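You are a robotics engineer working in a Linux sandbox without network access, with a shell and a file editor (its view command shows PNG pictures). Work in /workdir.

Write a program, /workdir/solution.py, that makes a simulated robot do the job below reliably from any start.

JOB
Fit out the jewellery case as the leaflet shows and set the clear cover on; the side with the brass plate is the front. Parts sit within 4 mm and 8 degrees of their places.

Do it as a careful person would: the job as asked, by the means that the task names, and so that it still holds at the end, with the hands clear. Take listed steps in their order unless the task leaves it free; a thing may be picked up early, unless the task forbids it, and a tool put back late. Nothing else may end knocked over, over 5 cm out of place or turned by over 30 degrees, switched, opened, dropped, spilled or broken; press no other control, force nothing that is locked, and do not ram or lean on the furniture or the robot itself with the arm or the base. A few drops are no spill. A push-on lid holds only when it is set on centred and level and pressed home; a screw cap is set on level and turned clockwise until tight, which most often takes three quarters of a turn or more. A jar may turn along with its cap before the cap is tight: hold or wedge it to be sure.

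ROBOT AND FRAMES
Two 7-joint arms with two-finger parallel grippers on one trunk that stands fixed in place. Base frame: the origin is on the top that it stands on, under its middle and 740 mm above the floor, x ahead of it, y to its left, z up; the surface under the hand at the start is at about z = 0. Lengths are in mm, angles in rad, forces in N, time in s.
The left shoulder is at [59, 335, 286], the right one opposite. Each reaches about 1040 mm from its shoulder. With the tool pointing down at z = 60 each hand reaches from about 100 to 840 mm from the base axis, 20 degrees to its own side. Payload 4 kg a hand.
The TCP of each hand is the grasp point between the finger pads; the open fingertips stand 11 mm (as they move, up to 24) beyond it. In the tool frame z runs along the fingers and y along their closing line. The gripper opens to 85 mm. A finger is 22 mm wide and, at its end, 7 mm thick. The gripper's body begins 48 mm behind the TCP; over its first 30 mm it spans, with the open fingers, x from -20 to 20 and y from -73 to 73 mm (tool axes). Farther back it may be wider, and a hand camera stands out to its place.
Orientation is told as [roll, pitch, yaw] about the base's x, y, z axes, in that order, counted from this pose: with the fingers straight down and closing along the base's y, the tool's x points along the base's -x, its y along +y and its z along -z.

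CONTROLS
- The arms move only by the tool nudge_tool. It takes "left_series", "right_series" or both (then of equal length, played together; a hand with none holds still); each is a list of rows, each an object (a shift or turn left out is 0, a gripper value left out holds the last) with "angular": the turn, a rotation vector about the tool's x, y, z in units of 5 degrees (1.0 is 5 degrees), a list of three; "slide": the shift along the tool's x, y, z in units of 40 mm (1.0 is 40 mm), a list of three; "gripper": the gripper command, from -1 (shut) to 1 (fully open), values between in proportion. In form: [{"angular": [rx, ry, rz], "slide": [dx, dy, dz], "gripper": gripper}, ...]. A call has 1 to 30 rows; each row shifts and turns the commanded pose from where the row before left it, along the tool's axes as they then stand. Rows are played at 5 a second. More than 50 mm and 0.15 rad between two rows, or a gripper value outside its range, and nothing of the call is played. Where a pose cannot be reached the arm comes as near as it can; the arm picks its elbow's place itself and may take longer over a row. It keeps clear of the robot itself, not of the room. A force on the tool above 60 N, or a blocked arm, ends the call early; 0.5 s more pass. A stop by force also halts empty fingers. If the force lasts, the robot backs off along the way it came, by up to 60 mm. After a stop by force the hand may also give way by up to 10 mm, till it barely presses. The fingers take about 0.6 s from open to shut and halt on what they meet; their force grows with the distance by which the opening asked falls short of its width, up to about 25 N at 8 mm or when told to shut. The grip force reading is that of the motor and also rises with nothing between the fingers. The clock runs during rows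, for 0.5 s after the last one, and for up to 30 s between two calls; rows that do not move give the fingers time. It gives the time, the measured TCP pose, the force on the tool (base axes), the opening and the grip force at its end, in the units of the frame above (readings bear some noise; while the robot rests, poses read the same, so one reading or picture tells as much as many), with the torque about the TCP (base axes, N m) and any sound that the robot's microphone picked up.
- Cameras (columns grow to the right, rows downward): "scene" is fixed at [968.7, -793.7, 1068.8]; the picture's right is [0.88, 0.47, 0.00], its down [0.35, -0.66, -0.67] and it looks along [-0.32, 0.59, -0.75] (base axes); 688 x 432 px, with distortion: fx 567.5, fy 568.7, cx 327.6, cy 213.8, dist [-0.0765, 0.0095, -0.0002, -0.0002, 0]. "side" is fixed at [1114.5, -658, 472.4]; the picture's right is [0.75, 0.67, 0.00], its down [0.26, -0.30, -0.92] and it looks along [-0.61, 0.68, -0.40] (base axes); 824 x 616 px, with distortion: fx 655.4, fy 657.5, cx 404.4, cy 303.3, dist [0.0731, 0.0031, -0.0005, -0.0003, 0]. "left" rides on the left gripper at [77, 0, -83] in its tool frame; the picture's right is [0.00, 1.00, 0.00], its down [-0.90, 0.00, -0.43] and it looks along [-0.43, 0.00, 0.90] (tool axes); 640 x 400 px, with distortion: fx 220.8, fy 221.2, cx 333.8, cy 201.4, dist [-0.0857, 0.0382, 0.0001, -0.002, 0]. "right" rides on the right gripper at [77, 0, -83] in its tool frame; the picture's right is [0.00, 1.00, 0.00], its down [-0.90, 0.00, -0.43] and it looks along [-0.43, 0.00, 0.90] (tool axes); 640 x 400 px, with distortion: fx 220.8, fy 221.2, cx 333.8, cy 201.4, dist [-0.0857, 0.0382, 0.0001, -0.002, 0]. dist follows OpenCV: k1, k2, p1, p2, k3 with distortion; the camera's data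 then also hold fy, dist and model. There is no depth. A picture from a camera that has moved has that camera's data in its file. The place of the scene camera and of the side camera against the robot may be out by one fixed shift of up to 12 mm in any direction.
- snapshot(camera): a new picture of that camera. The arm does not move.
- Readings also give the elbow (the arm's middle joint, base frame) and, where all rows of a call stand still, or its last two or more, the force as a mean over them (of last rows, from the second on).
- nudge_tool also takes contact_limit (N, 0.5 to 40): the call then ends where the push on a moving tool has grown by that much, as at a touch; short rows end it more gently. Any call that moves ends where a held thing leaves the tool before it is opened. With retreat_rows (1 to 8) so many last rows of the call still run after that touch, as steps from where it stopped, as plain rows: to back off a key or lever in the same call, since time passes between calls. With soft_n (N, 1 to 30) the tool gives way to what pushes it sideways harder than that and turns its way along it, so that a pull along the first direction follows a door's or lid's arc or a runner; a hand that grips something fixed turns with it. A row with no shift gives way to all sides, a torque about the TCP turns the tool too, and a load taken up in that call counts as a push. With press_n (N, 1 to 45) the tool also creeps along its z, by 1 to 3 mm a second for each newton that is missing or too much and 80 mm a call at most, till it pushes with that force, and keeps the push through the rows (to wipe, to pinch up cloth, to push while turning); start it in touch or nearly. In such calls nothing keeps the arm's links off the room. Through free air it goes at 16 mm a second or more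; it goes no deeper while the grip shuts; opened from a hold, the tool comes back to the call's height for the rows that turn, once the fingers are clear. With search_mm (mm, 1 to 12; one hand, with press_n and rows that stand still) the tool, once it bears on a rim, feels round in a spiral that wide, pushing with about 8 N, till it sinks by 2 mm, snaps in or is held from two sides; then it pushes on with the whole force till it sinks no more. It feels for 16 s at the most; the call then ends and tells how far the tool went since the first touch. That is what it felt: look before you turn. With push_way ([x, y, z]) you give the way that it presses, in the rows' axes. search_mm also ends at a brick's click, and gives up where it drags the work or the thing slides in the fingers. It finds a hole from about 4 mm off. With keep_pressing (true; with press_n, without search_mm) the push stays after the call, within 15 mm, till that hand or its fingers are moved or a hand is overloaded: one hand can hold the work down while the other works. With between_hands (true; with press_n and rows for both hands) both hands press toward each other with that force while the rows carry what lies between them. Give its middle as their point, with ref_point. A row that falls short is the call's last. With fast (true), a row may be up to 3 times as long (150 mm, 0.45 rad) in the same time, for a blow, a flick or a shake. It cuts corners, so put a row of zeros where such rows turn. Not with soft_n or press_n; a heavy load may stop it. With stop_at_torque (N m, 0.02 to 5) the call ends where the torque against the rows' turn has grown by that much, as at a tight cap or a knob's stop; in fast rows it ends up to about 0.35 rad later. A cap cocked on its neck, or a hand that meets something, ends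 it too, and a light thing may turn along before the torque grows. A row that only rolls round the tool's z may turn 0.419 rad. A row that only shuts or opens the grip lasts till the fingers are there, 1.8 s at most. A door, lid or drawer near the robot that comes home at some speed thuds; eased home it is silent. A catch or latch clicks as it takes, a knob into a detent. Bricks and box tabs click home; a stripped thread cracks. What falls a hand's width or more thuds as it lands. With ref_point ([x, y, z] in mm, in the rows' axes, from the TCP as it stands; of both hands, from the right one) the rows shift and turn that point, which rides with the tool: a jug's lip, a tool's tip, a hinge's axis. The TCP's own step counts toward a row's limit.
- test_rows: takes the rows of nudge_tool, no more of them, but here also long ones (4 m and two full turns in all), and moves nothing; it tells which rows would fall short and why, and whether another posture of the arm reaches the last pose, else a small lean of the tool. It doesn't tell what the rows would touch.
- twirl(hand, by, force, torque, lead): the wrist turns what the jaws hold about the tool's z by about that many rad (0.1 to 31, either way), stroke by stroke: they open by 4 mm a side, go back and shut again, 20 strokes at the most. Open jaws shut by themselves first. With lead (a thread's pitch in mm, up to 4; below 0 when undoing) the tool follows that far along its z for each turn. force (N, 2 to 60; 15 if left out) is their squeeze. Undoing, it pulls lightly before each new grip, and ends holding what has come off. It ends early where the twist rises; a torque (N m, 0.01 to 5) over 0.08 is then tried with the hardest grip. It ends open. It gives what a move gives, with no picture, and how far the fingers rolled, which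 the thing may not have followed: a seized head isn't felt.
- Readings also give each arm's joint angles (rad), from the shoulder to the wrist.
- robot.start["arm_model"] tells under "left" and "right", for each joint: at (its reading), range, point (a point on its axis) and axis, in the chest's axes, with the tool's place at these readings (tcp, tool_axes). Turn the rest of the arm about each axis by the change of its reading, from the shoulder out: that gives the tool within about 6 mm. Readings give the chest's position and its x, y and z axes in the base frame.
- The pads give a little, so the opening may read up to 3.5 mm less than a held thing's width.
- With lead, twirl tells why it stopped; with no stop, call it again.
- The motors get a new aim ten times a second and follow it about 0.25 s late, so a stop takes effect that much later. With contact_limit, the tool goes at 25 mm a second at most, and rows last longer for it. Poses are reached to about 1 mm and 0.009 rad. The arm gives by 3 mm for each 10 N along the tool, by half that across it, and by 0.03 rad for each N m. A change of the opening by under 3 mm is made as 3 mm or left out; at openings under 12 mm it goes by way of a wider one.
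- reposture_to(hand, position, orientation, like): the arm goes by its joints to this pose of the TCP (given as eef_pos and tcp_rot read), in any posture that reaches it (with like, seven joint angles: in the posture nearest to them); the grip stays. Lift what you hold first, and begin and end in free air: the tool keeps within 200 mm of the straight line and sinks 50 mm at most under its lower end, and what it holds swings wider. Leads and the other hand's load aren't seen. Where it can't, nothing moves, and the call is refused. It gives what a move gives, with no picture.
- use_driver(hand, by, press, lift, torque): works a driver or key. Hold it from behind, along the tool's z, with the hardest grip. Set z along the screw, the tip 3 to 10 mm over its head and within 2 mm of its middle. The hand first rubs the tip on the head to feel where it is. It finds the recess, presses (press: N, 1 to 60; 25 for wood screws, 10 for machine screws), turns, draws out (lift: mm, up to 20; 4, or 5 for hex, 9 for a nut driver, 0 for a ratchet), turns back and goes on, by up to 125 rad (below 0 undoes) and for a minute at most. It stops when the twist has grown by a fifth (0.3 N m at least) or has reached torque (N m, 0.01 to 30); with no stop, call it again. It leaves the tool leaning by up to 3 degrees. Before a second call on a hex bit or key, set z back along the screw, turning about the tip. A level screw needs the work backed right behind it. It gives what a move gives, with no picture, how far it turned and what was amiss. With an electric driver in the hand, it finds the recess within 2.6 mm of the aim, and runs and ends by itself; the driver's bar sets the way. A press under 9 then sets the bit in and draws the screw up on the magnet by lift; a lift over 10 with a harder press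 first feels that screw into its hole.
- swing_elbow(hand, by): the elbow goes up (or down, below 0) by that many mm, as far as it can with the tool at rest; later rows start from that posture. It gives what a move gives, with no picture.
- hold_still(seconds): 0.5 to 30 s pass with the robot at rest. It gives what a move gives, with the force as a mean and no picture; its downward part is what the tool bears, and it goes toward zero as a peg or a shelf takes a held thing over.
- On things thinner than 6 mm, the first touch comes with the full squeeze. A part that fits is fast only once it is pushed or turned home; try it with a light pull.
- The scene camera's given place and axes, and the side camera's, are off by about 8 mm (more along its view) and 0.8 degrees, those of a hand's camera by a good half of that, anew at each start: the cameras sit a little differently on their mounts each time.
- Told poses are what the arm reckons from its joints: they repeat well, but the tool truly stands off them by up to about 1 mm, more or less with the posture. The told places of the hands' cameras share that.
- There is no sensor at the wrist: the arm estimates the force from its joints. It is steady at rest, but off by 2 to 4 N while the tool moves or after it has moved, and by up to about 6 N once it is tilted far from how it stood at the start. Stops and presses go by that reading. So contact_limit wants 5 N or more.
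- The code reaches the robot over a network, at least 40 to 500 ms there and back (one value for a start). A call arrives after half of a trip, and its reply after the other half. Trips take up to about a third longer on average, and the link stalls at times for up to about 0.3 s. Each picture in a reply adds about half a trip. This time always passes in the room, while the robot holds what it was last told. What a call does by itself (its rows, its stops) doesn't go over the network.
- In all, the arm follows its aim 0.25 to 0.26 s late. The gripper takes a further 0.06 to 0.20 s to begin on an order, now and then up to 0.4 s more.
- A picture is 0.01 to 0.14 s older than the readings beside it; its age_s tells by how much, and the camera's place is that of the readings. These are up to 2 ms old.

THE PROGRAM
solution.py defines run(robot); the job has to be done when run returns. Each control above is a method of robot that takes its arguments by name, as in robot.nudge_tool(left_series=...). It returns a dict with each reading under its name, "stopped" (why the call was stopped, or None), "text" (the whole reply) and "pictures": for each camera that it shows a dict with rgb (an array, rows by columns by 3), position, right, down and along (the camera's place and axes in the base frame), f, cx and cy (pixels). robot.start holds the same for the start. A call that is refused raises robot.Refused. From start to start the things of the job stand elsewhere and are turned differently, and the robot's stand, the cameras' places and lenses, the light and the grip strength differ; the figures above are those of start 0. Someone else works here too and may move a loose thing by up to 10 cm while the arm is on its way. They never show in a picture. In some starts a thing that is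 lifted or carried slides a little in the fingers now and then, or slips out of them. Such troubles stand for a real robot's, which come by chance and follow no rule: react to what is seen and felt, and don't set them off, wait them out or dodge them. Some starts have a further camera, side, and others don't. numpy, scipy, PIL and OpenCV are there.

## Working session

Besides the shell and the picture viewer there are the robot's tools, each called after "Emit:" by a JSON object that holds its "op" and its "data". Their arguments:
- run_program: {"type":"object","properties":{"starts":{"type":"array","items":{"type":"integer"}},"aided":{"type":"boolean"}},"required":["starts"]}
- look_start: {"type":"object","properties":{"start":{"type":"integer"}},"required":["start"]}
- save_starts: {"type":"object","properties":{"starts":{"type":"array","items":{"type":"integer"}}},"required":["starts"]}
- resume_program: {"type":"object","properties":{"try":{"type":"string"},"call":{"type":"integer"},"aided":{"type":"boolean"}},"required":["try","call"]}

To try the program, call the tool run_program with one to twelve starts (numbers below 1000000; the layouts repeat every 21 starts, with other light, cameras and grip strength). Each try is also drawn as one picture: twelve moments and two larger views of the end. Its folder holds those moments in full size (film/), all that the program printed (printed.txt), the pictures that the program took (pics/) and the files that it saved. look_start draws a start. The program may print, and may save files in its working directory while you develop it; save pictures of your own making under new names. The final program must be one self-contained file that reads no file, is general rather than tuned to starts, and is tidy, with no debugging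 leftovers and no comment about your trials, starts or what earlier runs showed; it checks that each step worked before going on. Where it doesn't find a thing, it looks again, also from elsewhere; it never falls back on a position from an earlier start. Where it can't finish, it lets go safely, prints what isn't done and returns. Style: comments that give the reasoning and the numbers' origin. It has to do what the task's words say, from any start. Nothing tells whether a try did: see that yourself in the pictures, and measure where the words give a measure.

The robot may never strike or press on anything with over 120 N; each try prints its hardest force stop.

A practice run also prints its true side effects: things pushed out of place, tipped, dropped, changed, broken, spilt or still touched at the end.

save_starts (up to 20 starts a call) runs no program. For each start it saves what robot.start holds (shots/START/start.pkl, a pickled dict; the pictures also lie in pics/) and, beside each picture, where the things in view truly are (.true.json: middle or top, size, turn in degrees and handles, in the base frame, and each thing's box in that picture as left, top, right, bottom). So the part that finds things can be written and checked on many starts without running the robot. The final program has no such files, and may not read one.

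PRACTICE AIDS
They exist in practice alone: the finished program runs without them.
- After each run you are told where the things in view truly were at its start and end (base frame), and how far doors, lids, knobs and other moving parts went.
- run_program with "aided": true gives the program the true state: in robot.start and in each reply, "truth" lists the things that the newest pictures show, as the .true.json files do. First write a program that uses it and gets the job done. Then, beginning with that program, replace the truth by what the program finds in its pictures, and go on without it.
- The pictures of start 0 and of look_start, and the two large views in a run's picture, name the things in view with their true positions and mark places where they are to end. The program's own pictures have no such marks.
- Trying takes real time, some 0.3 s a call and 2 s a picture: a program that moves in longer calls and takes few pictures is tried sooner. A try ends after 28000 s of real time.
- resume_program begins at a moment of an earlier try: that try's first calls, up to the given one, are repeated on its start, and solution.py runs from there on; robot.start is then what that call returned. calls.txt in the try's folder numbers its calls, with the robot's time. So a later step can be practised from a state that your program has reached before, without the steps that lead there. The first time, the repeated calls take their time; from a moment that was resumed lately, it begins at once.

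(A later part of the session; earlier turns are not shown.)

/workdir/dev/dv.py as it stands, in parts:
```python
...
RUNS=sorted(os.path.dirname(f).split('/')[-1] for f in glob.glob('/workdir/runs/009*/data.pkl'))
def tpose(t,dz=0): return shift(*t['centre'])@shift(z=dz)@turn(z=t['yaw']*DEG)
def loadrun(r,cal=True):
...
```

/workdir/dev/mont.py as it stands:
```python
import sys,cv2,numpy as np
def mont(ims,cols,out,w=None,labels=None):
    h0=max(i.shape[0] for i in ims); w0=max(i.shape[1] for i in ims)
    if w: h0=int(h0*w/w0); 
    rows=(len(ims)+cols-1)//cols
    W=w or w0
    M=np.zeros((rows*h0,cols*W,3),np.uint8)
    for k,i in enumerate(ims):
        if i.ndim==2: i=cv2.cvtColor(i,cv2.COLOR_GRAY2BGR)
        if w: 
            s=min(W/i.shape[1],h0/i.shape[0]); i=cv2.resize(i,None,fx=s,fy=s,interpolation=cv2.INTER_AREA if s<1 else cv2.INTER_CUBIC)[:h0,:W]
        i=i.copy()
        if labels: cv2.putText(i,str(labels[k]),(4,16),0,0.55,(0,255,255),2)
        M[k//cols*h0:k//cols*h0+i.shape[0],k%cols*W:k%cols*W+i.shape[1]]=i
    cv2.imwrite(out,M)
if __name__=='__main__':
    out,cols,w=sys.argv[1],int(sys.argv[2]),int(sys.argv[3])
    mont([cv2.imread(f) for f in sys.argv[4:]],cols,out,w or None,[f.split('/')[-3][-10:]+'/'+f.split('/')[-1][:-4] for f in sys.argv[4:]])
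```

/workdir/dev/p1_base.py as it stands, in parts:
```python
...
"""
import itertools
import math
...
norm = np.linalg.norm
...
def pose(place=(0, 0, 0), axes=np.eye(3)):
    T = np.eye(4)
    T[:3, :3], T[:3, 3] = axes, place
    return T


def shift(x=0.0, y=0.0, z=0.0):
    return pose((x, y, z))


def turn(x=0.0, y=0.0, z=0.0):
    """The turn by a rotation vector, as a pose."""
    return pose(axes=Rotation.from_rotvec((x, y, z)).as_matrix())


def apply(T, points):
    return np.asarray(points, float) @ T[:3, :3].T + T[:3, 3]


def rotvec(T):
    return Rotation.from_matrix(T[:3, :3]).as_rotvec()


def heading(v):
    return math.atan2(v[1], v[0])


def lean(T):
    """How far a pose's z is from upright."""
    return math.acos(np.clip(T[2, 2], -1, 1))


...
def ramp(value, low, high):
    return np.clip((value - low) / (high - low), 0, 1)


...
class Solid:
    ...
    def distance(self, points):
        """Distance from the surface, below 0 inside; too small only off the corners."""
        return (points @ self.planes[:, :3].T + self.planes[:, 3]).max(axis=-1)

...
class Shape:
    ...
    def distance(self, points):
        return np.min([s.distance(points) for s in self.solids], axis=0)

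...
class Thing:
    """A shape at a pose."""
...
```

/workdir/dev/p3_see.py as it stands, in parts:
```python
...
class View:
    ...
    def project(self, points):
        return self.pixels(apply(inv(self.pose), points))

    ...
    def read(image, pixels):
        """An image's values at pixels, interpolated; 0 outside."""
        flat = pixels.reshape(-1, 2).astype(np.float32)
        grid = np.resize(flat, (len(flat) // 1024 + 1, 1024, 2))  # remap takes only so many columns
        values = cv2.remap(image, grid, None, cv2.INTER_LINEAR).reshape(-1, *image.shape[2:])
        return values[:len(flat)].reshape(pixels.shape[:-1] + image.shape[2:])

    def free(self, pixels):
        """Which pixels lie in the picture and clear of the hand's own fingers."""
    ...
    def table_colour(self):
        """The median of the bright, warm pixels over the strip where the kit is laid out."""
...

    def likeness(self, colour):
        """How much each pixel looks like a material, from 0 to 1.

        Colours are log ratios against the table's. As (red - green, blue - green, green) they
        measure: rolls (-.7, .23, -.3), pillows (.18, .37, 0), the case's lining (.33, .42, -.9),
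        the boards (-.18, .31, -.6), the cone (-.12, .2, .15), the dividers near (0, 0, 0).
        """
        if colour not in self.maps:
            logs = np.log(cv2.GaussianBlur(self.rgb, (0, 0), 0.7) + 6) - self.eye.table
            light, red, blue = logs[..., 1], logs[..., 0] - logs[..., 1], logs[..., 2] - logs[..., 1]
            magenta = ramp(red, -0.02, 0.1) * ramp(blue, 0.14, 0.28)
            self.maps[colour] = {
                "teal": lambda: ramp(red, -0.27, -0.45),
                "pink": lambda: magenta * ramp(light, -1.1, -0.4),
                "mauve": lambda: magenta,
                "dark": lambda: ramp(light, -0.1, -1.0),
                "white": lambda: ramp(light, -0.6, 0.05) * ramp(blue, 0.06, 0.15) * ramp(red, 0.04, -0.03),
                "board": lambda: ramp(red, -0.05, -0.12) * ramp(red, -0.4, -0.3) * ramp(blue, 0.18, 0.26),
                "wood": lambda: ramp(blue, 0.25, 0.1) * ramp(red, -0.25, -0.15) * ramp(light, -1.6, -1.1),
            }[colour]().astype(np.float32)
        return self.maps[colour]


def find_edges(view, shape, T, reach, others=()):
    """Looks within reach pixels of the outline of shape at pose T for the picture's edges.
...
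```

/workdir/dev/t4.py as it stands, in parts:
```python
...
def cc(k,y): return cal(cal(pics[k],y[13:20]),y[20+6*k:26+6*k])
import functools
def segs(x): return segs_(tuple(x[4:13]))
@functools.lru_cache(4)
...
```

View /workdir/v/a.png

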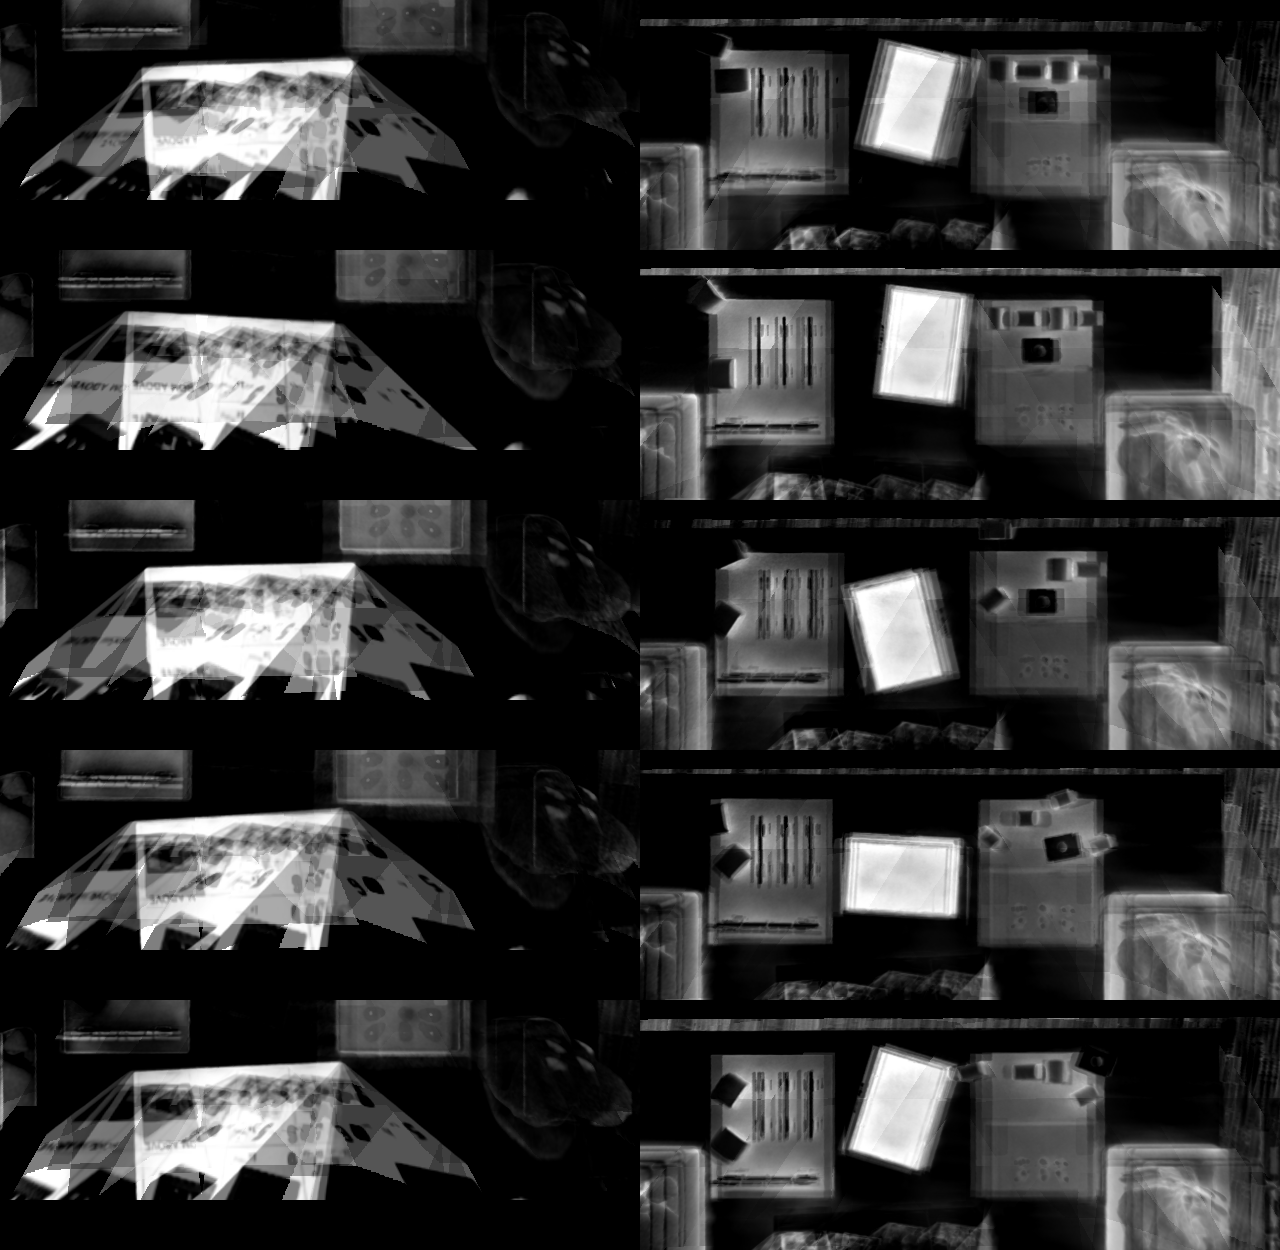

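```bash
cd /workdir/dev && cat > p4_find.py <<'E'


# ---------------------------------------------------------------------------- finding things

CELL = 2.0                            # the grain of maps from above
BOARD = 6.0                           # the thickness of the two boards
LEANING = (0.2, 0.2, 0.5, 50, 50, 5)  # on a board, on the table, or across a board's edge

# Heights at which a thing is solid over its footprint, be it on the table or on a board.
LEVELS = {CASE: (14, 35), LONG: (10, 22), SHORT: (10, 22), ROLL: (10, 26), PILLOW: (10, 26),
          CONE: (9,), KNOB: (77,)}


def round_about(place, radius):
    """A region: its least and greatest x, and its least and greatest y."""
    return place[0] - radius, place[0] + radius, place[1] - radius, place[1] + radius


def map_from_above(views, colour, levels, region):
    """For each cell of a region, how much all the levels over it look like a material."""
    x, y = np.meshgrid(np.arange(*region[:2], CELL), np.arange(*region[2:], CELL))
    total, count = np.zeros(x.shape, np.float32), np.zeros(x.shape, np.float32)
    for view in views:
        pixels = view.project(np.stack([np.stack([x, y, 0 * x + z], axis=-1) for z in levels]))
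        weight = view.free(pixels).all(axis=0) / (1 + (np.hypot(x - view.pose[0, 3], y - view.pose[1, 3]) / 250) ** 4)
        total += weight * view.read(view.likeness(colour), pixels).min(axis=0)
        count += weight
    return x, y, total / np.maximum(count, 0.05)


def leaflet_edge(views):
    """The x of the leaflet's foot: nothing else is so white over 200 mm."""
    x, _, white = map_from_above(views, "white", (2,), (200, 500, -500, 650))
    return float(np.max(x[cv2.blur(white, (3, 100)) > 0.6], initial=230))


def footprints(shape, views, region, most):
    """Up to most places (x, y, yaw) where the map from above matches a shape's footprint."""
    x, y, likeness = map_from_above(views, shape.colour, LEVELS[shape], region)
    cells = np.stack([x, y, 0 * x], axis=-1)
    ground = likeness
    if shape.colour == "wood":  # the table is as light as a divider, so ask for a board round it
        ground = 1 - map_from_above(views, "board", (BOARD,), region)[2]
    half = shape.high[:2]
    steps = np.arange(-(norm(half) // CELL) - 7, norm(half) // CELL + 8) * CELL
    grid = np.stack([*np.meshgrid(steps, steps), np.zeros((len(steps),) * 2)], axis=-1)
    yaws = np.arange(0, math.pi, 4 / norm(half))
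    match = []
    for yaw in yaws:
        outside = (abs(apply(turn(z=-yaw), grid)[..., :2]) - half).max(axis=-1)
        inside, around = outside < (-10 if shape is CASE else 0.5), (outside > 5) & (outside < 12)
        match.append(cv2.filter2D(likeness, -1, inside / inside.sum()) - cv2.filter2D(ground, -1, around / around.sum()))
    best, which = np.max(match, axis=0), np.argmax(match, axis=0)
    places = []
    while len(places) < most and best.max() > 0.12:
        k = np.unravel_index(best.argmax(), best.shape)
        places.append((x[k], y[k], yaws[which[k]]))
        local = apply(inv(shift(x[k], y[k]) @ turn(z=yaws[which[k]])), cells)
        best[(abs(local[..., :2]) < half + 12).all(axis=-1)] = 0
    return places


def nearest_views(views, place, count):
    """The views that show a place, the closest first."""
    ring = np.add(place, [(0, 0, 0), (10, 10, 0), (10, -10, 0), (-10, 10, 0), (-10, -10, 0)])
    showing = [view for view in views if view.free(view.project(ring)).sum() >= 3]
    return sorted(showing, key=lambda view: norm(view.pose[:3, 3] - place))[:count]


def contrast(shape, views, T, others=()):
    """How much more a shape's contour has the colour of its material inside than outside."""
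    values = [0.0]
    for view in views:
        points, normal, _, _ = find_edges(view, shape, T, 3.1, others)
        pixels, likeness = view.project(apply(T, points)), view.likeness(shape.colour)
        inside = np.maximum(view.read(likeness, pixels - 1.3 * normal), view.read(likeness, pixels - 3 * normal))
        values.extend(inside - view.read(likeness, pixels + 2.5 * normal))
    return float(np.mean(values))


def resting(shape, attitude, x, y, yaw, level):
    """The pose in which a shape, turned by attitude, lies on a level with its middle over x, y."""
    corners = apply(attitude, shape.corners)
    middle = (corners.min(axis=0) + corners.max(axis=0)) / 2
    return shift(x, y, level) @ turn(z=yaw) @ shift(-middle[0], -middle[1], -corners[:, 2].min()) @ attitude


def refit(shape, views, T, others=(), reaches=(6, 4, 2.5, 2, 1.5)):
    """Fits a thing that is about at T; gives its pose and a merit up to 1."""
    if shape is COVER:
        T, _ = fit(KNOB, views, T, (0.002, 0.002, 0.002, 50, 50, 2), reaches, others=others)
        T, support = fit(COVER, views, T, (0.002, 0.002, 0.1, 5, 5, 1), (3, 2.5, 2, 1.5), others=others)
        return T, min(1.0, 2 * support) * min(1.0, 2.5 * contrast(KNOB, views, T, others))
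    spread = LEANING if shape in (ROLL, PILLOW, CONE) else STANDING
    T, support = fit(shape, views, T, spread, reaches, others=others)
    return T, support * min(1.0, 2 * contrast(shape, views, T, others))


def fit_at(shape, views, x, y, yaw, others=()):
    """Fits a thing that lies about x, y in whichever way; gives its pose and a merit up to 1."""
    if shape is COVER:  # the knob gives its place; take the turn that its faint edges agree with best
        T, _ = fit(KNOB, views, shift(x, y, BOARD), (0.002, 0.002, 0.002, 50, 50, 2), (8, 5, 3, 2), others=others)
        T = max((T @ turn(z=yaw) for yaw in np.arange(0, math.pi, 2 * DEG)),
                key=lambda T: sum(ramp(find_edges(view, COVER, T, 2.5)[3], 2, 8).sum() for view in views))
        return refit(COVER, views, T, others)
    tries = [(np.eye(4), yaw)]
    if shape in (ROLL, PILLOW, CONE):
        tries += [(np.eye(4), yaw + k * math.pi / 4) for k in (2, 1, 3)]
    if shape in (ROLL, PILLOW):
        tries += [(attitude, yaw + k * math.pi / 2) for k in range(4)
                  for attitude in (turn(x=math.pi / 2), turn(y=math.pi / 2))]
    best = np.eye(4), -1.0
    for attitude, yaw in tries:
        T = resting(shape, attitude, x, y, yaw, 0 if shape is CASE else BOARD)
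        T, merit = refit(shape, views, fit(shape, views, T, STANDING, (12, 8), others=others)[0], others)
        merit -= 0.08 * (lean(T) > 0.5)  # most things stand upright
        best = max(best, (T, merit), key=lambda result: result[1])
        if merit > 0.8:
            break
    return best


def search(shape, views, region, most, others=()):
    """Up to most things of a shape in a region, the best first, that are none of the others."""
    results = []
    for x, y, yaw in footprints(KNOB if shape is COVER else shape, views, region, most + 3):
        near = nearest_views(views, (x, y, 75 if shape is COVER else 20), 3)
        if near:
            results.append(fit_at(shape, near, x, y, yaw, others))
    return sorted(results, key=lambda result: -result[1])
E
cat > t13.py <<'E'
from dv import *
NM={'long divider':(LONG,0),'short divider':(SHORT,0),'ring roll':(ROLL,0),'watch pillow':(PILLOW,0),'ring cone':(CONE,-24),'case cover':(COVER,-41)}
def plate(views,T,side):
    best=None
    x,z=np.meshgrid(np.arange(-60,61,3),(3.5,5,6.5));P=apply(T,np.stack([x,0*x+82.5*side,z],-1))
    out=[]
    for v in views:
        d=apply(inv(T),v.pose[:3,3])-(0,82*side,5);q=v.project(P);px=side*d[1]/(d@d)*221*8
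        if px>2 and v.free(q).mean()>.9:
            l=np.log(v.read(v.rgb,q)[...,1]+6);out.append((round(px,1),round(float(np.median(l[abs(x)<26])-np.median(l[abs(x)>34])),2)))
    return out
for r in RUNS[int(sys.argv[1])::2]:
    V,eyes,tr=loadrun(r,False);t0=time.time()
    back=leaflet_edge(V[:8]);B=(back,820,-560,720)
    t=[t for t in tr if t['name']=='jewellery case'][0];T0=tpose(t,-19)
    x,y,yaw=footprints(CASE,V[:8],B,1)[0];T=shift(x,y)@turn(z=yaw);e0=norm((T-T0)[:2,3])
    if T[:,0]@T0[:,0]<0: T=T@turn(z=math.pi)
    o=[]
    for h in ('left','right'):
        e=eyes[h];vs=[v for v in V if v.hand==h]
        T1,s=fit(CASE,vs,T,(0.003,0.003,.5,50,50,.7),(20,14,10,6,4,2.5,2,1.5,1.5),eye=e);e.doubt=1.5
        o.append(f"{h} {s:.2f} {(inv(T0)@T1)[:3,3].round(1)} {rotvec(inv(T0)@T1)[2]/DEG:.1f}")
        if h=='left': T=T1
    pickle.dump({h:eyes[h].fix for h in eyes},open(f'../runs/{r}/cal.pkl','wb'))
    print('==',r,'back',back,[t['centre'][0]+96 for t in tr if 'leaflet' in t['name']],f'{e0:.0f}',o,f'{time.time()-t0:.1f}s');print('   plate',plate(V,T,-1),plate(V,T,1))
    for n,(sh,dz) in NM.items():
        ts=[t for t in tr if t['name']==n];t0=time.time()
        res=search(sh,V[:8],B,len(ts));o=[]
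        for T,m in res:
            t=min(ts,key=lambda t:norm(tpose(t,dz)[:3,3]-T[:3,3]));d=T[:3,3]-tpose(t,dz)[:3,3];dy=(heading(T[:,0])/DEG-t['yaw']+90)%180-90
            o.append(f"{m:.2f}"+((f":d{norm(d):.0f} y{dy:.0f} t{lean(T)/DEG:.0f}/{t['tilt']}" if norm(d)>3 or abs(dy)>4 or abs(lean(T)/DEG-t['tilt'])>5 else '') if norm(d)<25 else f"X"))
        print('  ',n.split()[-1] if 'div' not in n else n[:5],f'{time.time()-t0:.0f}s',' | '.join(o),end=';',flush=True)
    print()
E
export OMP_NUM_THREADS=1; (python3 t13.py 0 > /tmp/a.txt &  python3 t13.py 1 > /tmp/b.txt; wait); cat /tmp/a.txt /tmp/b.txt
```

```text
== 009_start1 back 372.0 [] 11 ['left 0.85 [-0.7  0.1  0. ] 0.2', 'right 0.87 [-0.3 -1.7 -0.1] 0.2'] 3.5s
   plate [(np.float64(3.8), 0.59), (np.float64(3.5), 1.22)] [(np.float64(3.8), -0.06)]
   long  2s 0.79 | 0.60X | 0.57X | 0.55X;   short 1s 0.97 | 0.96 | 0.73X | 0.70 | 0.58X | 0.50X;   roll 1s 0.93 | 0.92 | 0.91 | 0.90 | 0.89 | 0.89;   pillow 2s 0.95:d4 y1 t5/0 | 0.89 | 0.82:d6 y1 t43/0 | 0.77:d10 y1 t89/0 | 0.55:d17 y1 t18/10;   cone 1s 0.90 | 0.27X | 0.21X | 0.12X;   cover 2s 0.71X | 0.56X | 0.32X | 0.30X;
== 009_start12 back 370.0 [368.0] 3 ['left 0.86 [-0.5  0.3 -0. ] 0.3', 'right 0.88 [ 0.5  0.3 -0.2] 0.3'] 3.4s
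   plate [(np.float64(2.2), 0.91), (np.float64(2.1), 0.89), (np.float64(3.6), 0.52), (np.float64(3.5), 0.55)] [(np.float64(3.6), 0.03)]
   long  2s 0.71:d3 y0 t0/0 | 0.56X | 0.53X | 0.51X;   short 1s 0.98 | 0.96 | 0.82 | 0.73X | 0.51X | 0.49X;   roll 1s 0.95 | 0.92 | 0.87 | 0.81;   pillow 1s 0.91:d3 y0 t1/0 | 0.83 | 0.39:d21 y-1 t6/0;   cone 1s 0.88 | 0.71X | 0.26X | 0.22X;   cover 2s 1.00 | 0.50X | 0.29X | 0.24X;
== 009_start15 back 366.0 [371.0] 4 ['left 0.84 [ 1.9 -0.3  0. ] -0.1', 'right 0.87 [-1.2 -1.3  0.1] -0.1'] 3.4s
   plate [(np.float64(3.7), 0.39)] [(np.float64(2.2), 0.0), (np.float64(3.7), -0.03), (np.float64(3.9), 0.07)]
   long  2s 0.78 | 0.58X | 0.46X | 0.36X;   short 1s 0.94 | 0.94 | 0.82X | 0.61 | 0.55X | 0.41X;   roll 3s 0.86 | 0.80:d2 y3 t5/0 | 0.80:d2 y3 t5/0 | 0.79 | 0.74;   pillow 1s 0.84 | 0.74;   cone 2s 0.76 | 0.46X | 0.30X | 0.13X;   cover 3s 1.00 | 0.31X | 0.31X | 0.19X;
== 009_start19 back 368.0 [368.0] 4 ['left 0.88 [ 0.3  0.1 -0.1] -0.1', 'right 0.85 [ 0.4  1.3 -0.1] -0.1'] 3.1s
   plate [(np.float64(3.5), 0.26), (np.float64(3.7), 0.02)] []
   long  2s 0.72 | 0.55X | 0.49X | 0.31X;   short 1s 0.86 | 0.73 | 0.69X | 0.50X | 0.46X | 0.43X;   roll 1s 0.87 | 0.86 | 0.86 | 0.80 | 0.46:d6 y-2 t87/0;   pillow 3s 0.92 | 0.88 | 0.06X | 0.03X | 0.02X;   cone 1s 0.85 | 0.39X | 0.37X | 0.28X;   cover 3s 1.00 | 0.47X | 0.33X | 0.19X;
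== 009_start6 back 344.0 [316.0] 5 ['left 0.88 [ 0.4 -0.6 -0.1] 0.3', 'right 0.88 [ 2.  -0.3 -0. ] 0.4'] 3.1s
   plate [(np.float64(3.6), 0.33), (np.float64(3.9), 0.29)] []
   long  2s 0.59X | 0.51X | 0.40X | 0.27X;   short 1s 0.72:d4 y-1 t0/0 | 0.58X | 0.53X | 0.49X | 0.48X | 0.41X;   roll 1s 0.98 | 0.94 | 0.84 | 0.82;   pillow 2s 0.91 | 0.89 | 0.06X | 0.05X;   cone 1s 0.91 | 0.29X | 0.27X | 0.17X;   cover 3s 1.00 | 0.34X | 0.31X | 0.19X;
== 009_start10 back 368.0 [365.0] 2 ['left 0.88 [ 0.3 -0.5  0.1] -0.3', 'right 0.84 [-1.3 -0.1 -0. ] -0.3'] 3.4s
   plate [(np.float64(3.9), 0.37)] [(np.float64(2.1), -0.07), (np.float64(3.9), 0.03), (np.float64(3.6), 0.01)]
   long  2s 0.82 | 0.61X | 0.60X | 0.43X;   short 1s 0.98 | 0.93 | 0.90 | 0.81X | 0.59X | 0.43X;   roll 1s 0.90 | 0.90 | 0.89 | 0.89 | 0.88 | 0.87;   pillow 1s 0.85:d5 y-0 t16/9 | 0.73:d9 y-1 t14/0;   cone 1s 0.88 | 0.36X | 0.23X | 0.13X;   cover 2s 0.53X | 0.51X | 0.51X | 0.46X;
== 009_start13 back 370.0 [368.0] 5 ['left 0.87 [0.7 1.  0. ] -0.1', 'right 0.89 [-0.3 -0.7  0.1] -0.1'] 3.3s
   plate [(np.float64(3.8), 0.5)] []
   long  2s 0.74:d4 y1 t0/0 | 0.66X | 0.60X | 0.56X;   short 1s 0.95 | 0.92 | 0.87 | 0.69X | 0.67X | 0.54X;   roll 2s 0.97 | 0.94 | 0.92 | 0.87 | 0.63:d7 y-4 t74/0;   pillow 1s 0.94 | 0.93;   cone 1s 0.92 | 0.42X | 0.28X | 0.15X;   cover 2s 1.00 | 0.54X | 0.46X | 0.24X;
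== 009_start18 back 330.0 [263.0] 6 ['left 0.89 [1. 0. 0.] -0.1', 'right 0.88 [-1.8  0.2  0.1] -0.2'] 3.4s
   plate [(np.float64(3.7), 0.4), (np.float64(3.8), 0.33)] []
   long  2s 0.86 | 0.61X | 0.57X | 0.37X;   short 1s 0.80 | 0.75:d3 y0 t0/0 | 0.70 | 0.56X | 0.53X | 0.52X;   roll 2s 0.90 | 0.90 | 0.89 | 0.88 | 0.81:d3 y-1 t14/0 | 0.45:d10 y-74 t91/0 | 0.24:d18 y-2 t14/0;   pillow 1s 0.95 | 0.91;   cone 2s 0.87:d3 y-1 t1/0 | 0.19X | 0.19X | 0.17X;   cover 3s 1.00 | 0.83X | 0.63X | 0.59X;
== 009_start3 back 384.0 [380.0] 10 ['left 0.87 [ 0.3 -0.2 -0.1] 0.3', 'right 0.85 [-0.1 -1.1 -0.1] 0.3'] 3.2s
   plate [] [(np.float64(3.4), 0.02)]
   long  2s 0.80X | 0.73X | 0.66 | 0.27X;   short 1s 0.99 | 0.95 | 0.83X | 0.72:d4 y-1 t0/0 | 0.67X | 0.54X;   roll 3s 0.92 | 0.84 | 0.81 | 0.79 | 0.63X | 0.45:d4 y-18 t78/0;   pillow 2s 0.89:d3 y-0 t1/0 | 0.79 | 0.05X;   cone 1s 0.92 | 0.22X | 0.21X | 0.19X;   cover 2s 1.00 | 0.82X | 0.65X | 0.34X;
== 009_start7 back 382.0 [382.0] 5 ['left 0.87 [-0.5  0.1  0. ] -0.3', 'right 0.88 [1.  0.4 0.1] -0.4'] 3.1s
   plate [] [(np.float64(3.8), -0.09)]
   long  2s 0.68 | 0.63X | 0.57X | 0.56X;   short 1s 0.98 | 0.97 | 0.79 | 0.68X | 0.62X | 0.38X;   roll 2s 0.89 | 0.88 | 0.87 | 0.70:d3 y-4 t5/0 | 0.45:d11 y-3 t12/0;   pillow 1s 0.91 | 0.87 | 0.08X;   cone 1s 0.91 | 0.24X | 0.24X | 0.18X;   cover 2s 1.00 | 0.46X | 0.29X | 0.27X;
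```

```bash
cd /workdir/dev && cat > t14.py <<'E'
from dv import *
ims=[]
for r,i in (('009_start6',4),('009_start18',4),('009_start1',0),('009_start10',0),('009_start3',7)):
    V,eyes,tr=loadrun(r);v=V[i];print(r,[ (h,np.exp(e.table).round()) for h,e in eyes.items()],[np.exp(w.table_colour()).round() for w in V[:8]])
    ims.append(v.rgb[...,::-1].astype(np.uint8))
    ims.append((255*np.stack([v.likeness(c) for c in ('board','wood','mauve')],-1)).astype(np.uint8))
    ims.append((255*v.likeness('white')).astype(np.uint8))
mont(ims,3,'../v/a.png',w=560)
E
python3 t14.py
```

```text
009_start6 [('left', array([202., 171., 122.], dtype=float32)), ('right', array([142., 120.,  85.], dtype=float32))] [array([145., 122.,  86.], dtype=float32), array([170., 142.,  99.], dtype=float32), array([156., 132.,  94.], dtype=float32), array([174., 147., 105.], dtype=float32), array([202., 171., 121.], dtype=float32), array([202., 171., 122.], dtype=float32), array([190., 162., 115.], dtype=float32), array([206., 176., 128.], dtype=float32)]
009_start18 [('left', array([178., 150., 109.], dtype=float32)), ('right', array([170., 149., 114.], dtype=float32))] [array([177., 157., 123.], dtype=float32), array([185., 163., 124.], dtype=float32), array([213., 188., 145.], dtype=float32), array([205., 182., 141.], dtype=float32), array([179., 151., 109.], dtype=float32), array([192., 161., 116.], dtype=float32), array([191., 160., 115.], dtype=float32), array([206., 174., 128.], dtype=float32)]
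009_start1 [('left', array([221., 174., 124.], dtype=float32)), ('right', array([250., 209., 150.], dtype=float32))] [array([252., 209., 151.], dtype=float32), array([229., 190., 136.], dtype=float32), array([255., 213., 155.], dtype=float32), array([256., 215., 156.], dtype=float32), array([219., 174., 124.], dtype=float32), array([222., 179., 127.], dtype=float32), array([228., 181., 127.], dtype=float32), array([221., 175., 124.], dtype=float32)]
009_start10 [('left', array([187., 160., 120.], dtype=float32)), ('right', array([208., 181., 143.], dtype=float32))] [array([207., 180., 141.], dtype=float32), array([218., 190., 150.], dtype=float32), array([239., 208., 164.], dtype=float32), array([209., 182., 143.], dtype=float32), array([187., 160., 120.], dtype=float32), array([164., 140., 105.], dtype=float32), array([178., 150., 110.], dtype=float32), array([214., 181., 135.], dtype=float32)]
009_start3 [('left', array([193., 173., 135.], dtype=float32)), ('right', array([216., 190., 148.], dtype=float32))] [array([216., 191., 148.], dtype=float32), array([214., 188., 146.], dtype=float32), array([232., 205., 159.], dtype=float32), array([236., 209., 163.], dtype=float32), array([194., 174., 135.], dtype=float32), array([183., 165., 129.], dtype=float32), array([212., 189., 146.], dtype=float32), array([221., 197., 153.], dtype=float32)]
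```

View /workdir/v/a.png

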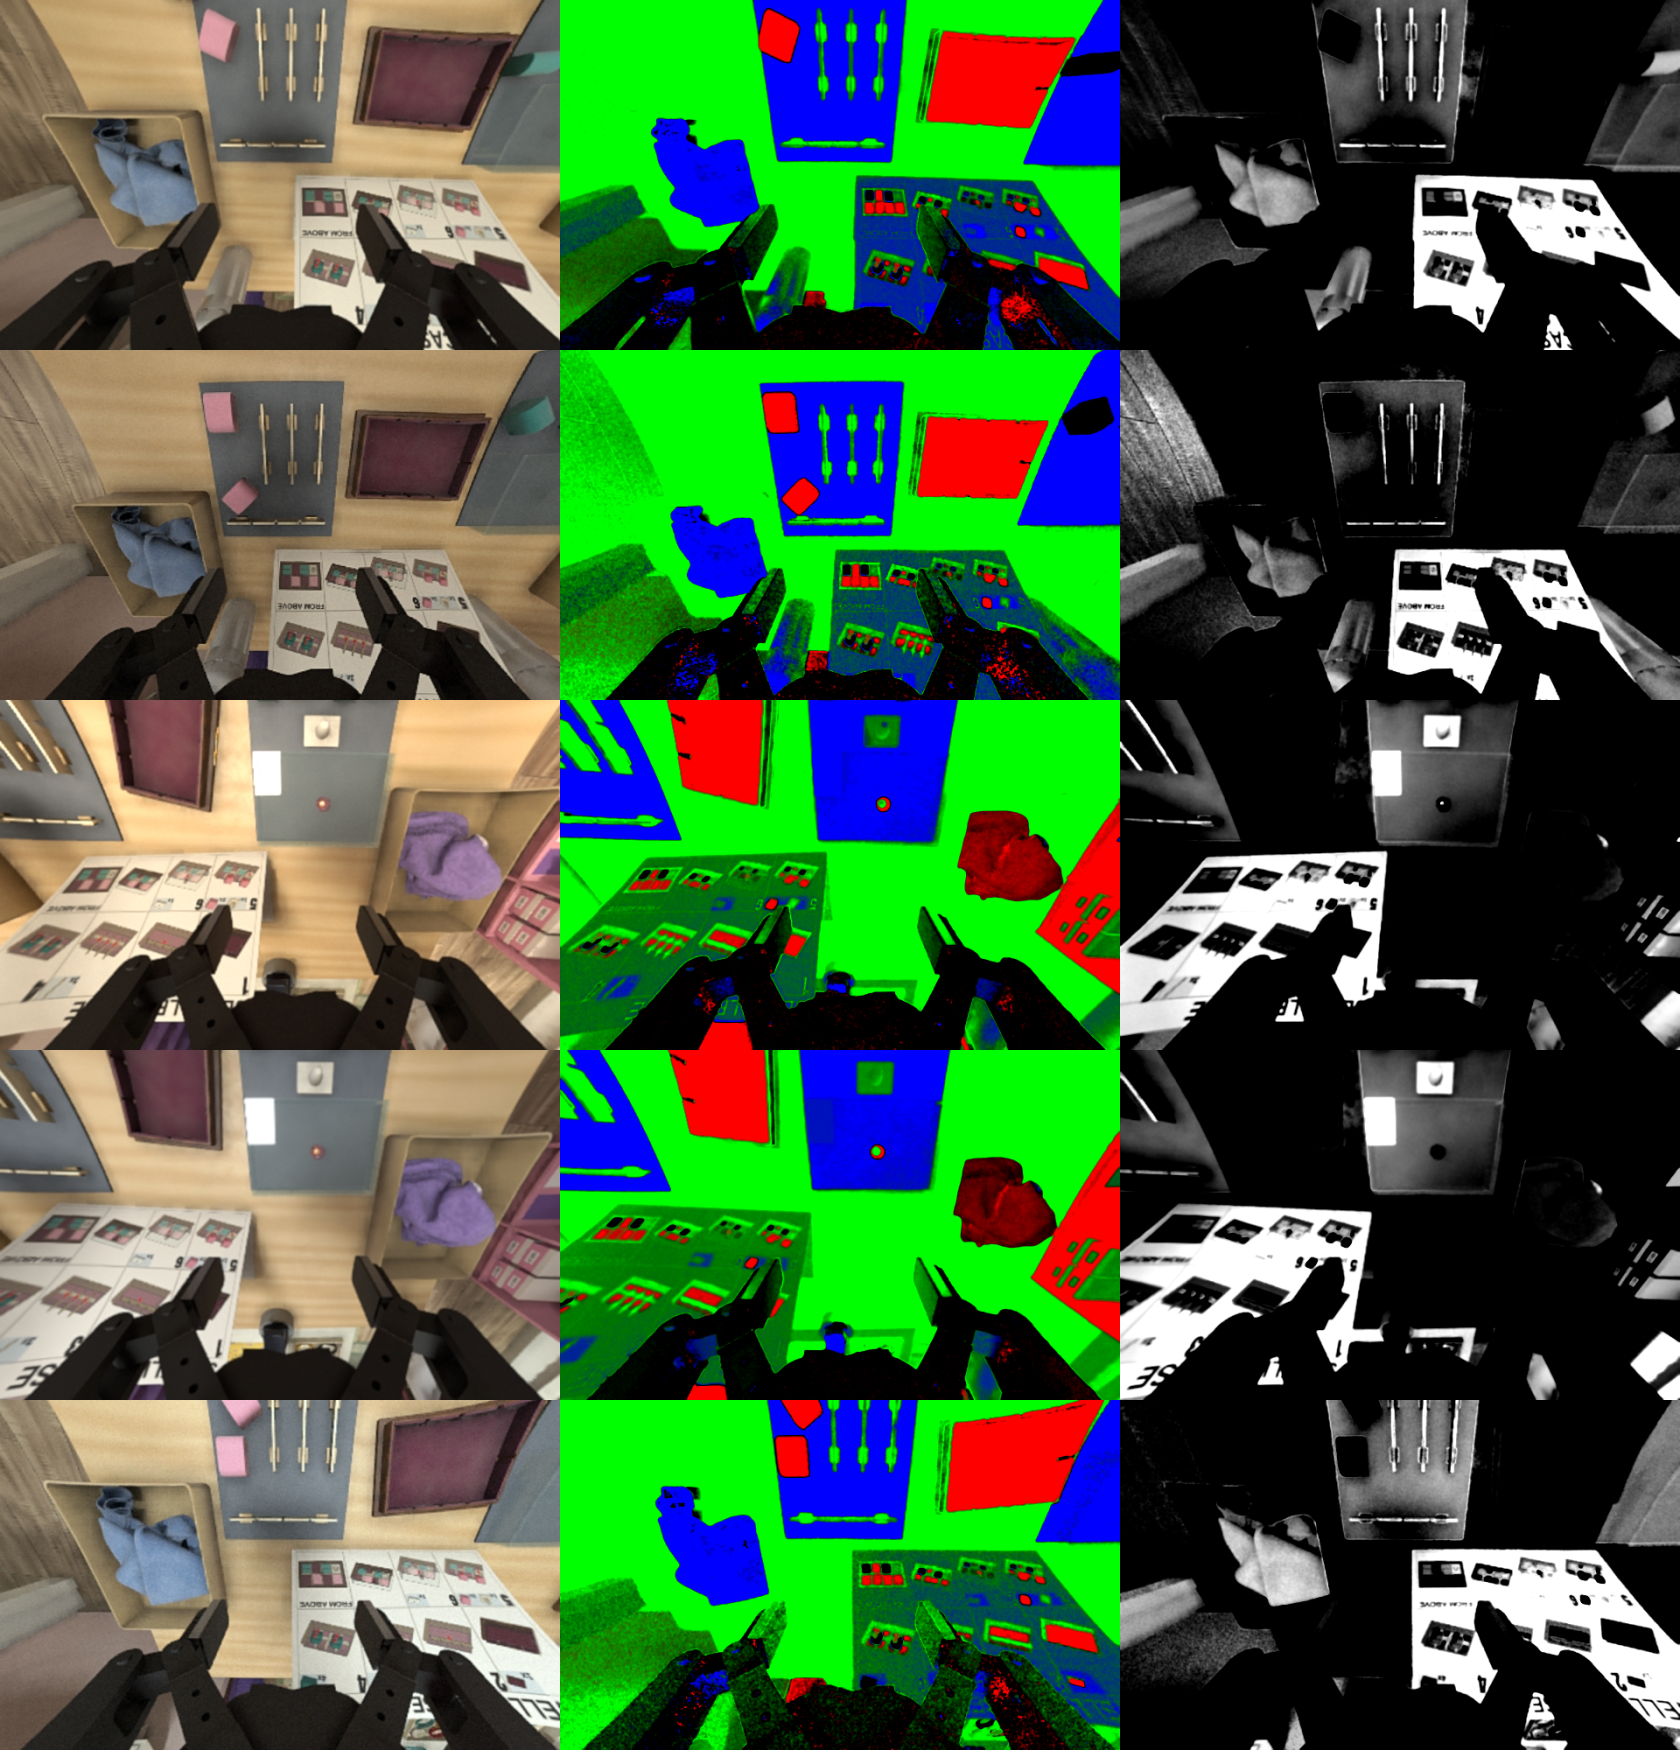

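```bash
cd /workdir/dev && python3 - <<'E'
s=open('p3_see.py').read()
a=s.index('        if colour not in self.maps:');b=s.index('            magenta =')
s=s[:a]+'''        if colour not in self.maps:
            red, blue, light = self.ratios
'''+s[b:]
s=s.replace('''    def likeness(self, colour):''','''    @functools.cached_property
    def ratios(self):
        """Log ratios against the table's colour: red - green, blue - green, and green."""
        logs = np.log(cv2.GaussianBlur(self.rgb, (0, 0), 0.7) + 6) - self.eye.table
        red, blue, light = logs[..., 0] - logs[..., 1], logs[..., 2] - logs[..., 1], logs[..., 1]
        table = light[(abs(red) < 0.05) & (abs(blue) < 0.07) & (light > -0.5)]
        return red, blue, light - (np.percentile(table, 70) if len(table) > 3000 else 0)  # the exposure varies

    def likeness(self, colour):''').replace('''        Colours are log ratios against the table's. As (red - green, blue - green, green) they
        measure: rolls (-.7, .23, -.3), pillows (.18, .37, 0), the case's lining (.33, .42, -.9),
        the boards (-.18, .31, -.6), the cone (-.12, .2, .15), the dividers near (0, 0, 0).''','''        The ratios measure: rolls (-.7, .23, -.3), pillows (.18, .37, 0), the knob (.11, .31, -.5),
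        the lining (.33, .42, -.9), boards (-.18, .31, -.6), the cone (-.12, .2, .15), dividers 0.''').replace('ramp(light, -0.6, 0.05) * ramp(blue','ramp(light, -0.5, -0.05) * ramp(blue')
open('p3_see.py','w').write(s)
s=open('p1_base.py').read().replace('import itertools','import functools\nimport itertools');open('p1_base.py','w').write(s)
s=open('p4_find.py').read()
a=s.index('    for yaw in yaws:\n        outside');b=s.index('    best, which')
s=s[:a]+'''    for yaw in yaws:
        local = apply(turn(z=-yaw), grid)[..., :2]
        outside = (abs(local) - half).max(axis=-1)
        inside, around = outside < (-10 if shape is CASE else 0.5), (outside > 7) & (outside < 14)
        sides = [cv2.filter2D(ground, -1, side / side.sum()) for side in (around & (k * local[..., 1] > 0) for k in (-1, 1))]
        match.append(cv2.filter2D(likeness, -1, inside / inside.sum()) - np.maximum(*sides))
'''+s[b:]
s=s.replace("// CELL) - 7, norm(half) // CELL + 8","// CELL) - 9, norm(half) // CELL + 10")
s=s.replace("places.append((x[k], y[k], yaws[which[k]]))","places.append((x[k], y[k], yaws[which[k]], best[k]))")
a=s.index('    results = []\n    for x, y, yaw in footprints')
s=s[:a]+'''    results = []
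    for x, y, yaw, match in footprints(KNOB if shape is COVER else shape, views, region, most + 3):
        near = nearest_views(views, (x, y, 75 if shape is COVER else 20), 3)
        if near:
            results.append((*fit_at(shape, near, x, y, yaw, others), match))
    found = []
    for T, merit, match in sorted(results, key=lambda result: -result[1]):
        thing = Thing(shape, T)
        if all(other.distance(thing.middle[None]) > 4 for other in (*others, *found)):
            found.append(thing)
            thing.merit, thing.match = merit, match
    return found
'''
s=s.replace("min(1.0, 2 * support) * min(1.0, 2.5 * contrast(KNOB, views, T, others))","min(1.0, 1.5 * support) * min(1.0, 1.5 * contrast(KNOB, views, T, others))")
open('p4_find.py','w').write(s)
s=open('t13.py').read()
s=s.replace("x,y,yaw=footprints","x,y,yaw,_=footprints").replace("for T,m in res:","for th in res:\n            T,m=th.T,th.merit").replace('f"{m:.2f}"+','f"{m:.2f}/{th.match:.2f}"+').replace("res=search(sh,V[:8],B,len(ts));","res=search(sh,V[:8],B,len(ts),oth);oth+=res[:len(ts)];").replace("    for n,(sh,dz)","    oth=[Thing(CASE,T)]\n    for n,(sh,dz)")
s=s.replace("l=np.log(v.read(v.rgb,q)[...,1]+6);out.append((round(px,1),","c=v.read(v.rgb,q);l=np.log(c[...,1]+6)-np.log(c[...,2]+6);out.append((round(float(px),1),")
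s=s.replace("""f'{e0:.0f}',o,f'{time.time()-t0:.1f}s');print('   plate',""","'plate',")
open('t13.py','w').write(s)
E
export OMP_NUM_THREADS=1; (python3 t13.py 0 > /tmp/a.txt &  python3 t13.py 1 > /tmp/b.txt; wait); cat /tmp/a.txt /tmp/b.txt
```

```text
== 009_start1 back 372.0 [] plate [(3.8, 0.39), (3.5, 0.07)] [(3.8, 0.0)]
   long  3s 0.79/0.43 | 0.76/0.36X | 0.45/0.30X | 0.40/0.32X;   short 2s 0.97/0.55 | 0.96/0.50 | 0.69/0.49 | 0.58/0.26X | 0.08/0.26X;   roll 1s 0.93/0.17 | 0.92/0.75 | 0.90/0.84 | 0.89/0.85;   pillow 1s 0.93/0.86 | 0.89/0.90;   cone 2s 0.90/0.66 | 0.55/0.20X | 0.10/0.17X;   cover 2s 0.35/0.53X;
== 009_start12 back 368.0 [368.0] plate [(2.2, 0.35), (2.1, 0.5), (3.6, 0.5), (3.5, 0.5)] [(3.6, 0.0)]
   long  3s 0.71/0.36:d3 y0 t0/0 | 0.46/0.30X | 0.42/0.31X | 0.41/0.32X;   short 2s 0.98/0.50 | 0.96/0.49 | 0.82/0.48 | 0.53/0.26X;   roll 1s 0.95/0.91 | 0.92/0.80 | 0.87/0.93 | 0.81/0.83;   pillow 1s 0.92/0.83:d3 y0 t1/0 | 0.84/0.91;   cone 1s 0.88/0.71 | 0.73/0.25X | 0.35/0.22X;   cover 3s 1.00/0.49 | 0.22/0.55X | 0.09/0.44X;
== 009_start15 back 366.0 [371.0] plate [(3.7, 0.46)] [(2.2, 0.03), (3.7, -0.0), (3.9, -0.02)]
   long  3s 0.78/0.42 | 0.44/0.37X | 0.36/0.32X | 0.30/0.30X;   short 2s 0.94/0.56 | 0.93/0.50 | 0.84/0.48 | 0.09/0.25X;   roll 4s 0.86/0.79 | 0.80/0.87:d2 y3 t5/0 | 0.79/0.77 | 0.74/0.86;   pillow 2s 0.84/0.81 | 0.77/0.83;   cone 2s 0.76/0.70 | 0.43/0.45X | 0.23/0.24X | 0.22/0.23X;   cover 4s 1.00/0.46 | 0.14/0.41X | 0.14/0.50X;
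== 009_start19 back 368.0 [368.0] plate [(3.5, 0.47), (3.7, 0.23)] []
   long  3s 0.72/0.40 | 0.53/0.39X | 0.48/0.33X | 0.21/0.34X;   short 2s 0.93/0.53 | 0.87/0.53 | 0.73/0.61 | 0.40/0.25X | 0.35/0.27X;   roll 2s 0.87/0.89 | 0.86/0.80 | 0.85/0.74 | 0.80/0.80;   pillow 1s 0.92/0.79 | 0.85/0.77;   cone 2s 0.86/0.71 | 0.42/0.19X | 0.22/0.24X;   cover 3s 0.96/0.41 | 0.17/0.39X;
== 009_start6 back 314.0 [316.0] plate [(3.6, 0.65), (3.9, 0.63)] []
   long  3s 0.93/0.34 | 0.40/0.27X | 0.33/0.30X | 0.31/0.32X;   short 2s 0.76/0.47:d4 y-0 t0/0 | 0.74/0.44:d5 y0 t0/0 | 0.72/0.49:d4 y-1 t0/0 | 0.08/0.24X | 0.06/0.24X;   roll 1s 0.98/0.79 | 0.94/0.79 | 0.84/0.87 | 0.83/0.84;   pillow 1s 0.90/0.88 | 0.89/0.72;   cone 2s 0.91/0.78 | 0.54/0.23X | 0.51/0.23X | 0.37/0.27X;   cover 3s 1.00/0.51 | 0.23/0.30X | 0.08/0.32X;
== 009_start10 back 368.0 [365.0] plate [(3.9, 0.52)] [(2.1, 0.03), (3.9, 0.02), (3.6, 0.0)]
   long  3s 0.83/0.46 | 0.52/0.30X | 0.43/0.38X | 0.43/0.32X;   short 2s 0.97/0.50 | 0.94/0.60 | 0.90/0.49 | 0.12/0.25X;   roll 1s 0.89/0.86 | 0.89/0.80 | 0.89/0.88 | 0.87/0.89;   pillow 2s 0.87/0.88:d4 y-0 t15/9 | 0.73/0.83:d9 y-1 t14/0;   cone 2s 0.88/0.71 | 0.30/0.18X | 0.29/0.19X;   cover 3s 1.00/0.43 | 0.22/0.51X | 0.16/0.52X;
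== 009_start13 back 368.0 [368.0] plate [(3.8, 0.4)] []
   long  3s 0.71/0.39:d3 y1 t0/0 | 0.43/0.37X | 0.42/0.29X | 0.40/0.33X;   short 2s 0.95/0.52 | 0.93/0.57 | 0.87/0.46 | 0.09/0.25X | 0.09/0.25X;   roll 2s 0.97/0.89 | 0.94/0.73 | 0.93/0.77 | 0.86/0.81;   pillow 1s 0.95/0.80 | 0.94/0.86;   cone 2s 0.92/0.59 | 0.40/0.42X | 0.21/0.19X | 0.19/0.16X;   cover 3s 1.00/0.49 | 0.21/0.45X;
== 009_start18 back 266.0 [263.0] plate [(3.7, 0.48), (3.8, 0.5)] []
   long  3s 0.85/0.20 | 0.46/0.33X | 0.45/0.35X | 0.35/0.32X;   short 2s 0.80/0.49 | 0.73/0.49 | 0.69/0.50 | 0.36/0.22X | 0.10/0.25X;   roll 2s 0.91/0.13 | 0.90/0.83 | 0.89/0.87 | 0.87/0.83;   pillow 2s 0.96/0.72 | 0.73/0.77:d3 y2 t11/0;   cone 2s 0.90/0.78:d3 y-1 t1/0 | 0.34/0.15X | 0.20/0.20X;   cover 4s 1.00/0.51 | 0.28/0.30X;
== 009_start3 back 384.0 [380.0] plate [] [(3.4, -0.02)]
   long  3s 0.70/0.31X | 0.66/0.45 | 0.49/0.34X | 0.46/0.36X;   short 2s 0.99/0.56 | 0.95/0.53 | 0.72/0.47:d4 y-1 t0/0 | 0.66/0.41X;   roll 3s 0.92/0.78 | 0.85/0.72 | 0.81/0.85 | 0.79/0.91 | 0.62/0.17X;   pillow 1s 0.90/0.85 | 0.78/0.82:d7 y-0 t11/0;   cone 2s 0.92/0.66 | 0.20/0.18X;   cover 3s 1.00/0.45 | 0.35/0.47X;
== 009_start7 back 382.0 [382.0] plate [] [(3.8, -0.03)]
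   long  3s 0.67/0.39 | 0.41/0.36X | 0.39/0.32X | 0.36/0.28X;   short 2s 0.98/0.56 | 0.97/0.51 | 0.79/0.45 | 0.48/0.26X | 0.07/0.30X;   roll 2s 0.89/0.89 | 0.88/0.81 | 0.88/0.86 | 0.70/0.78:d3 y-4 t5/0;   pillow 1s 0.87/0.86 | 0.85/0.88;   cone 1s 0.91/0.71 | 0.20/0.14X;   cover 2s 1.00/0.48 | 0.16/0.45X;
```

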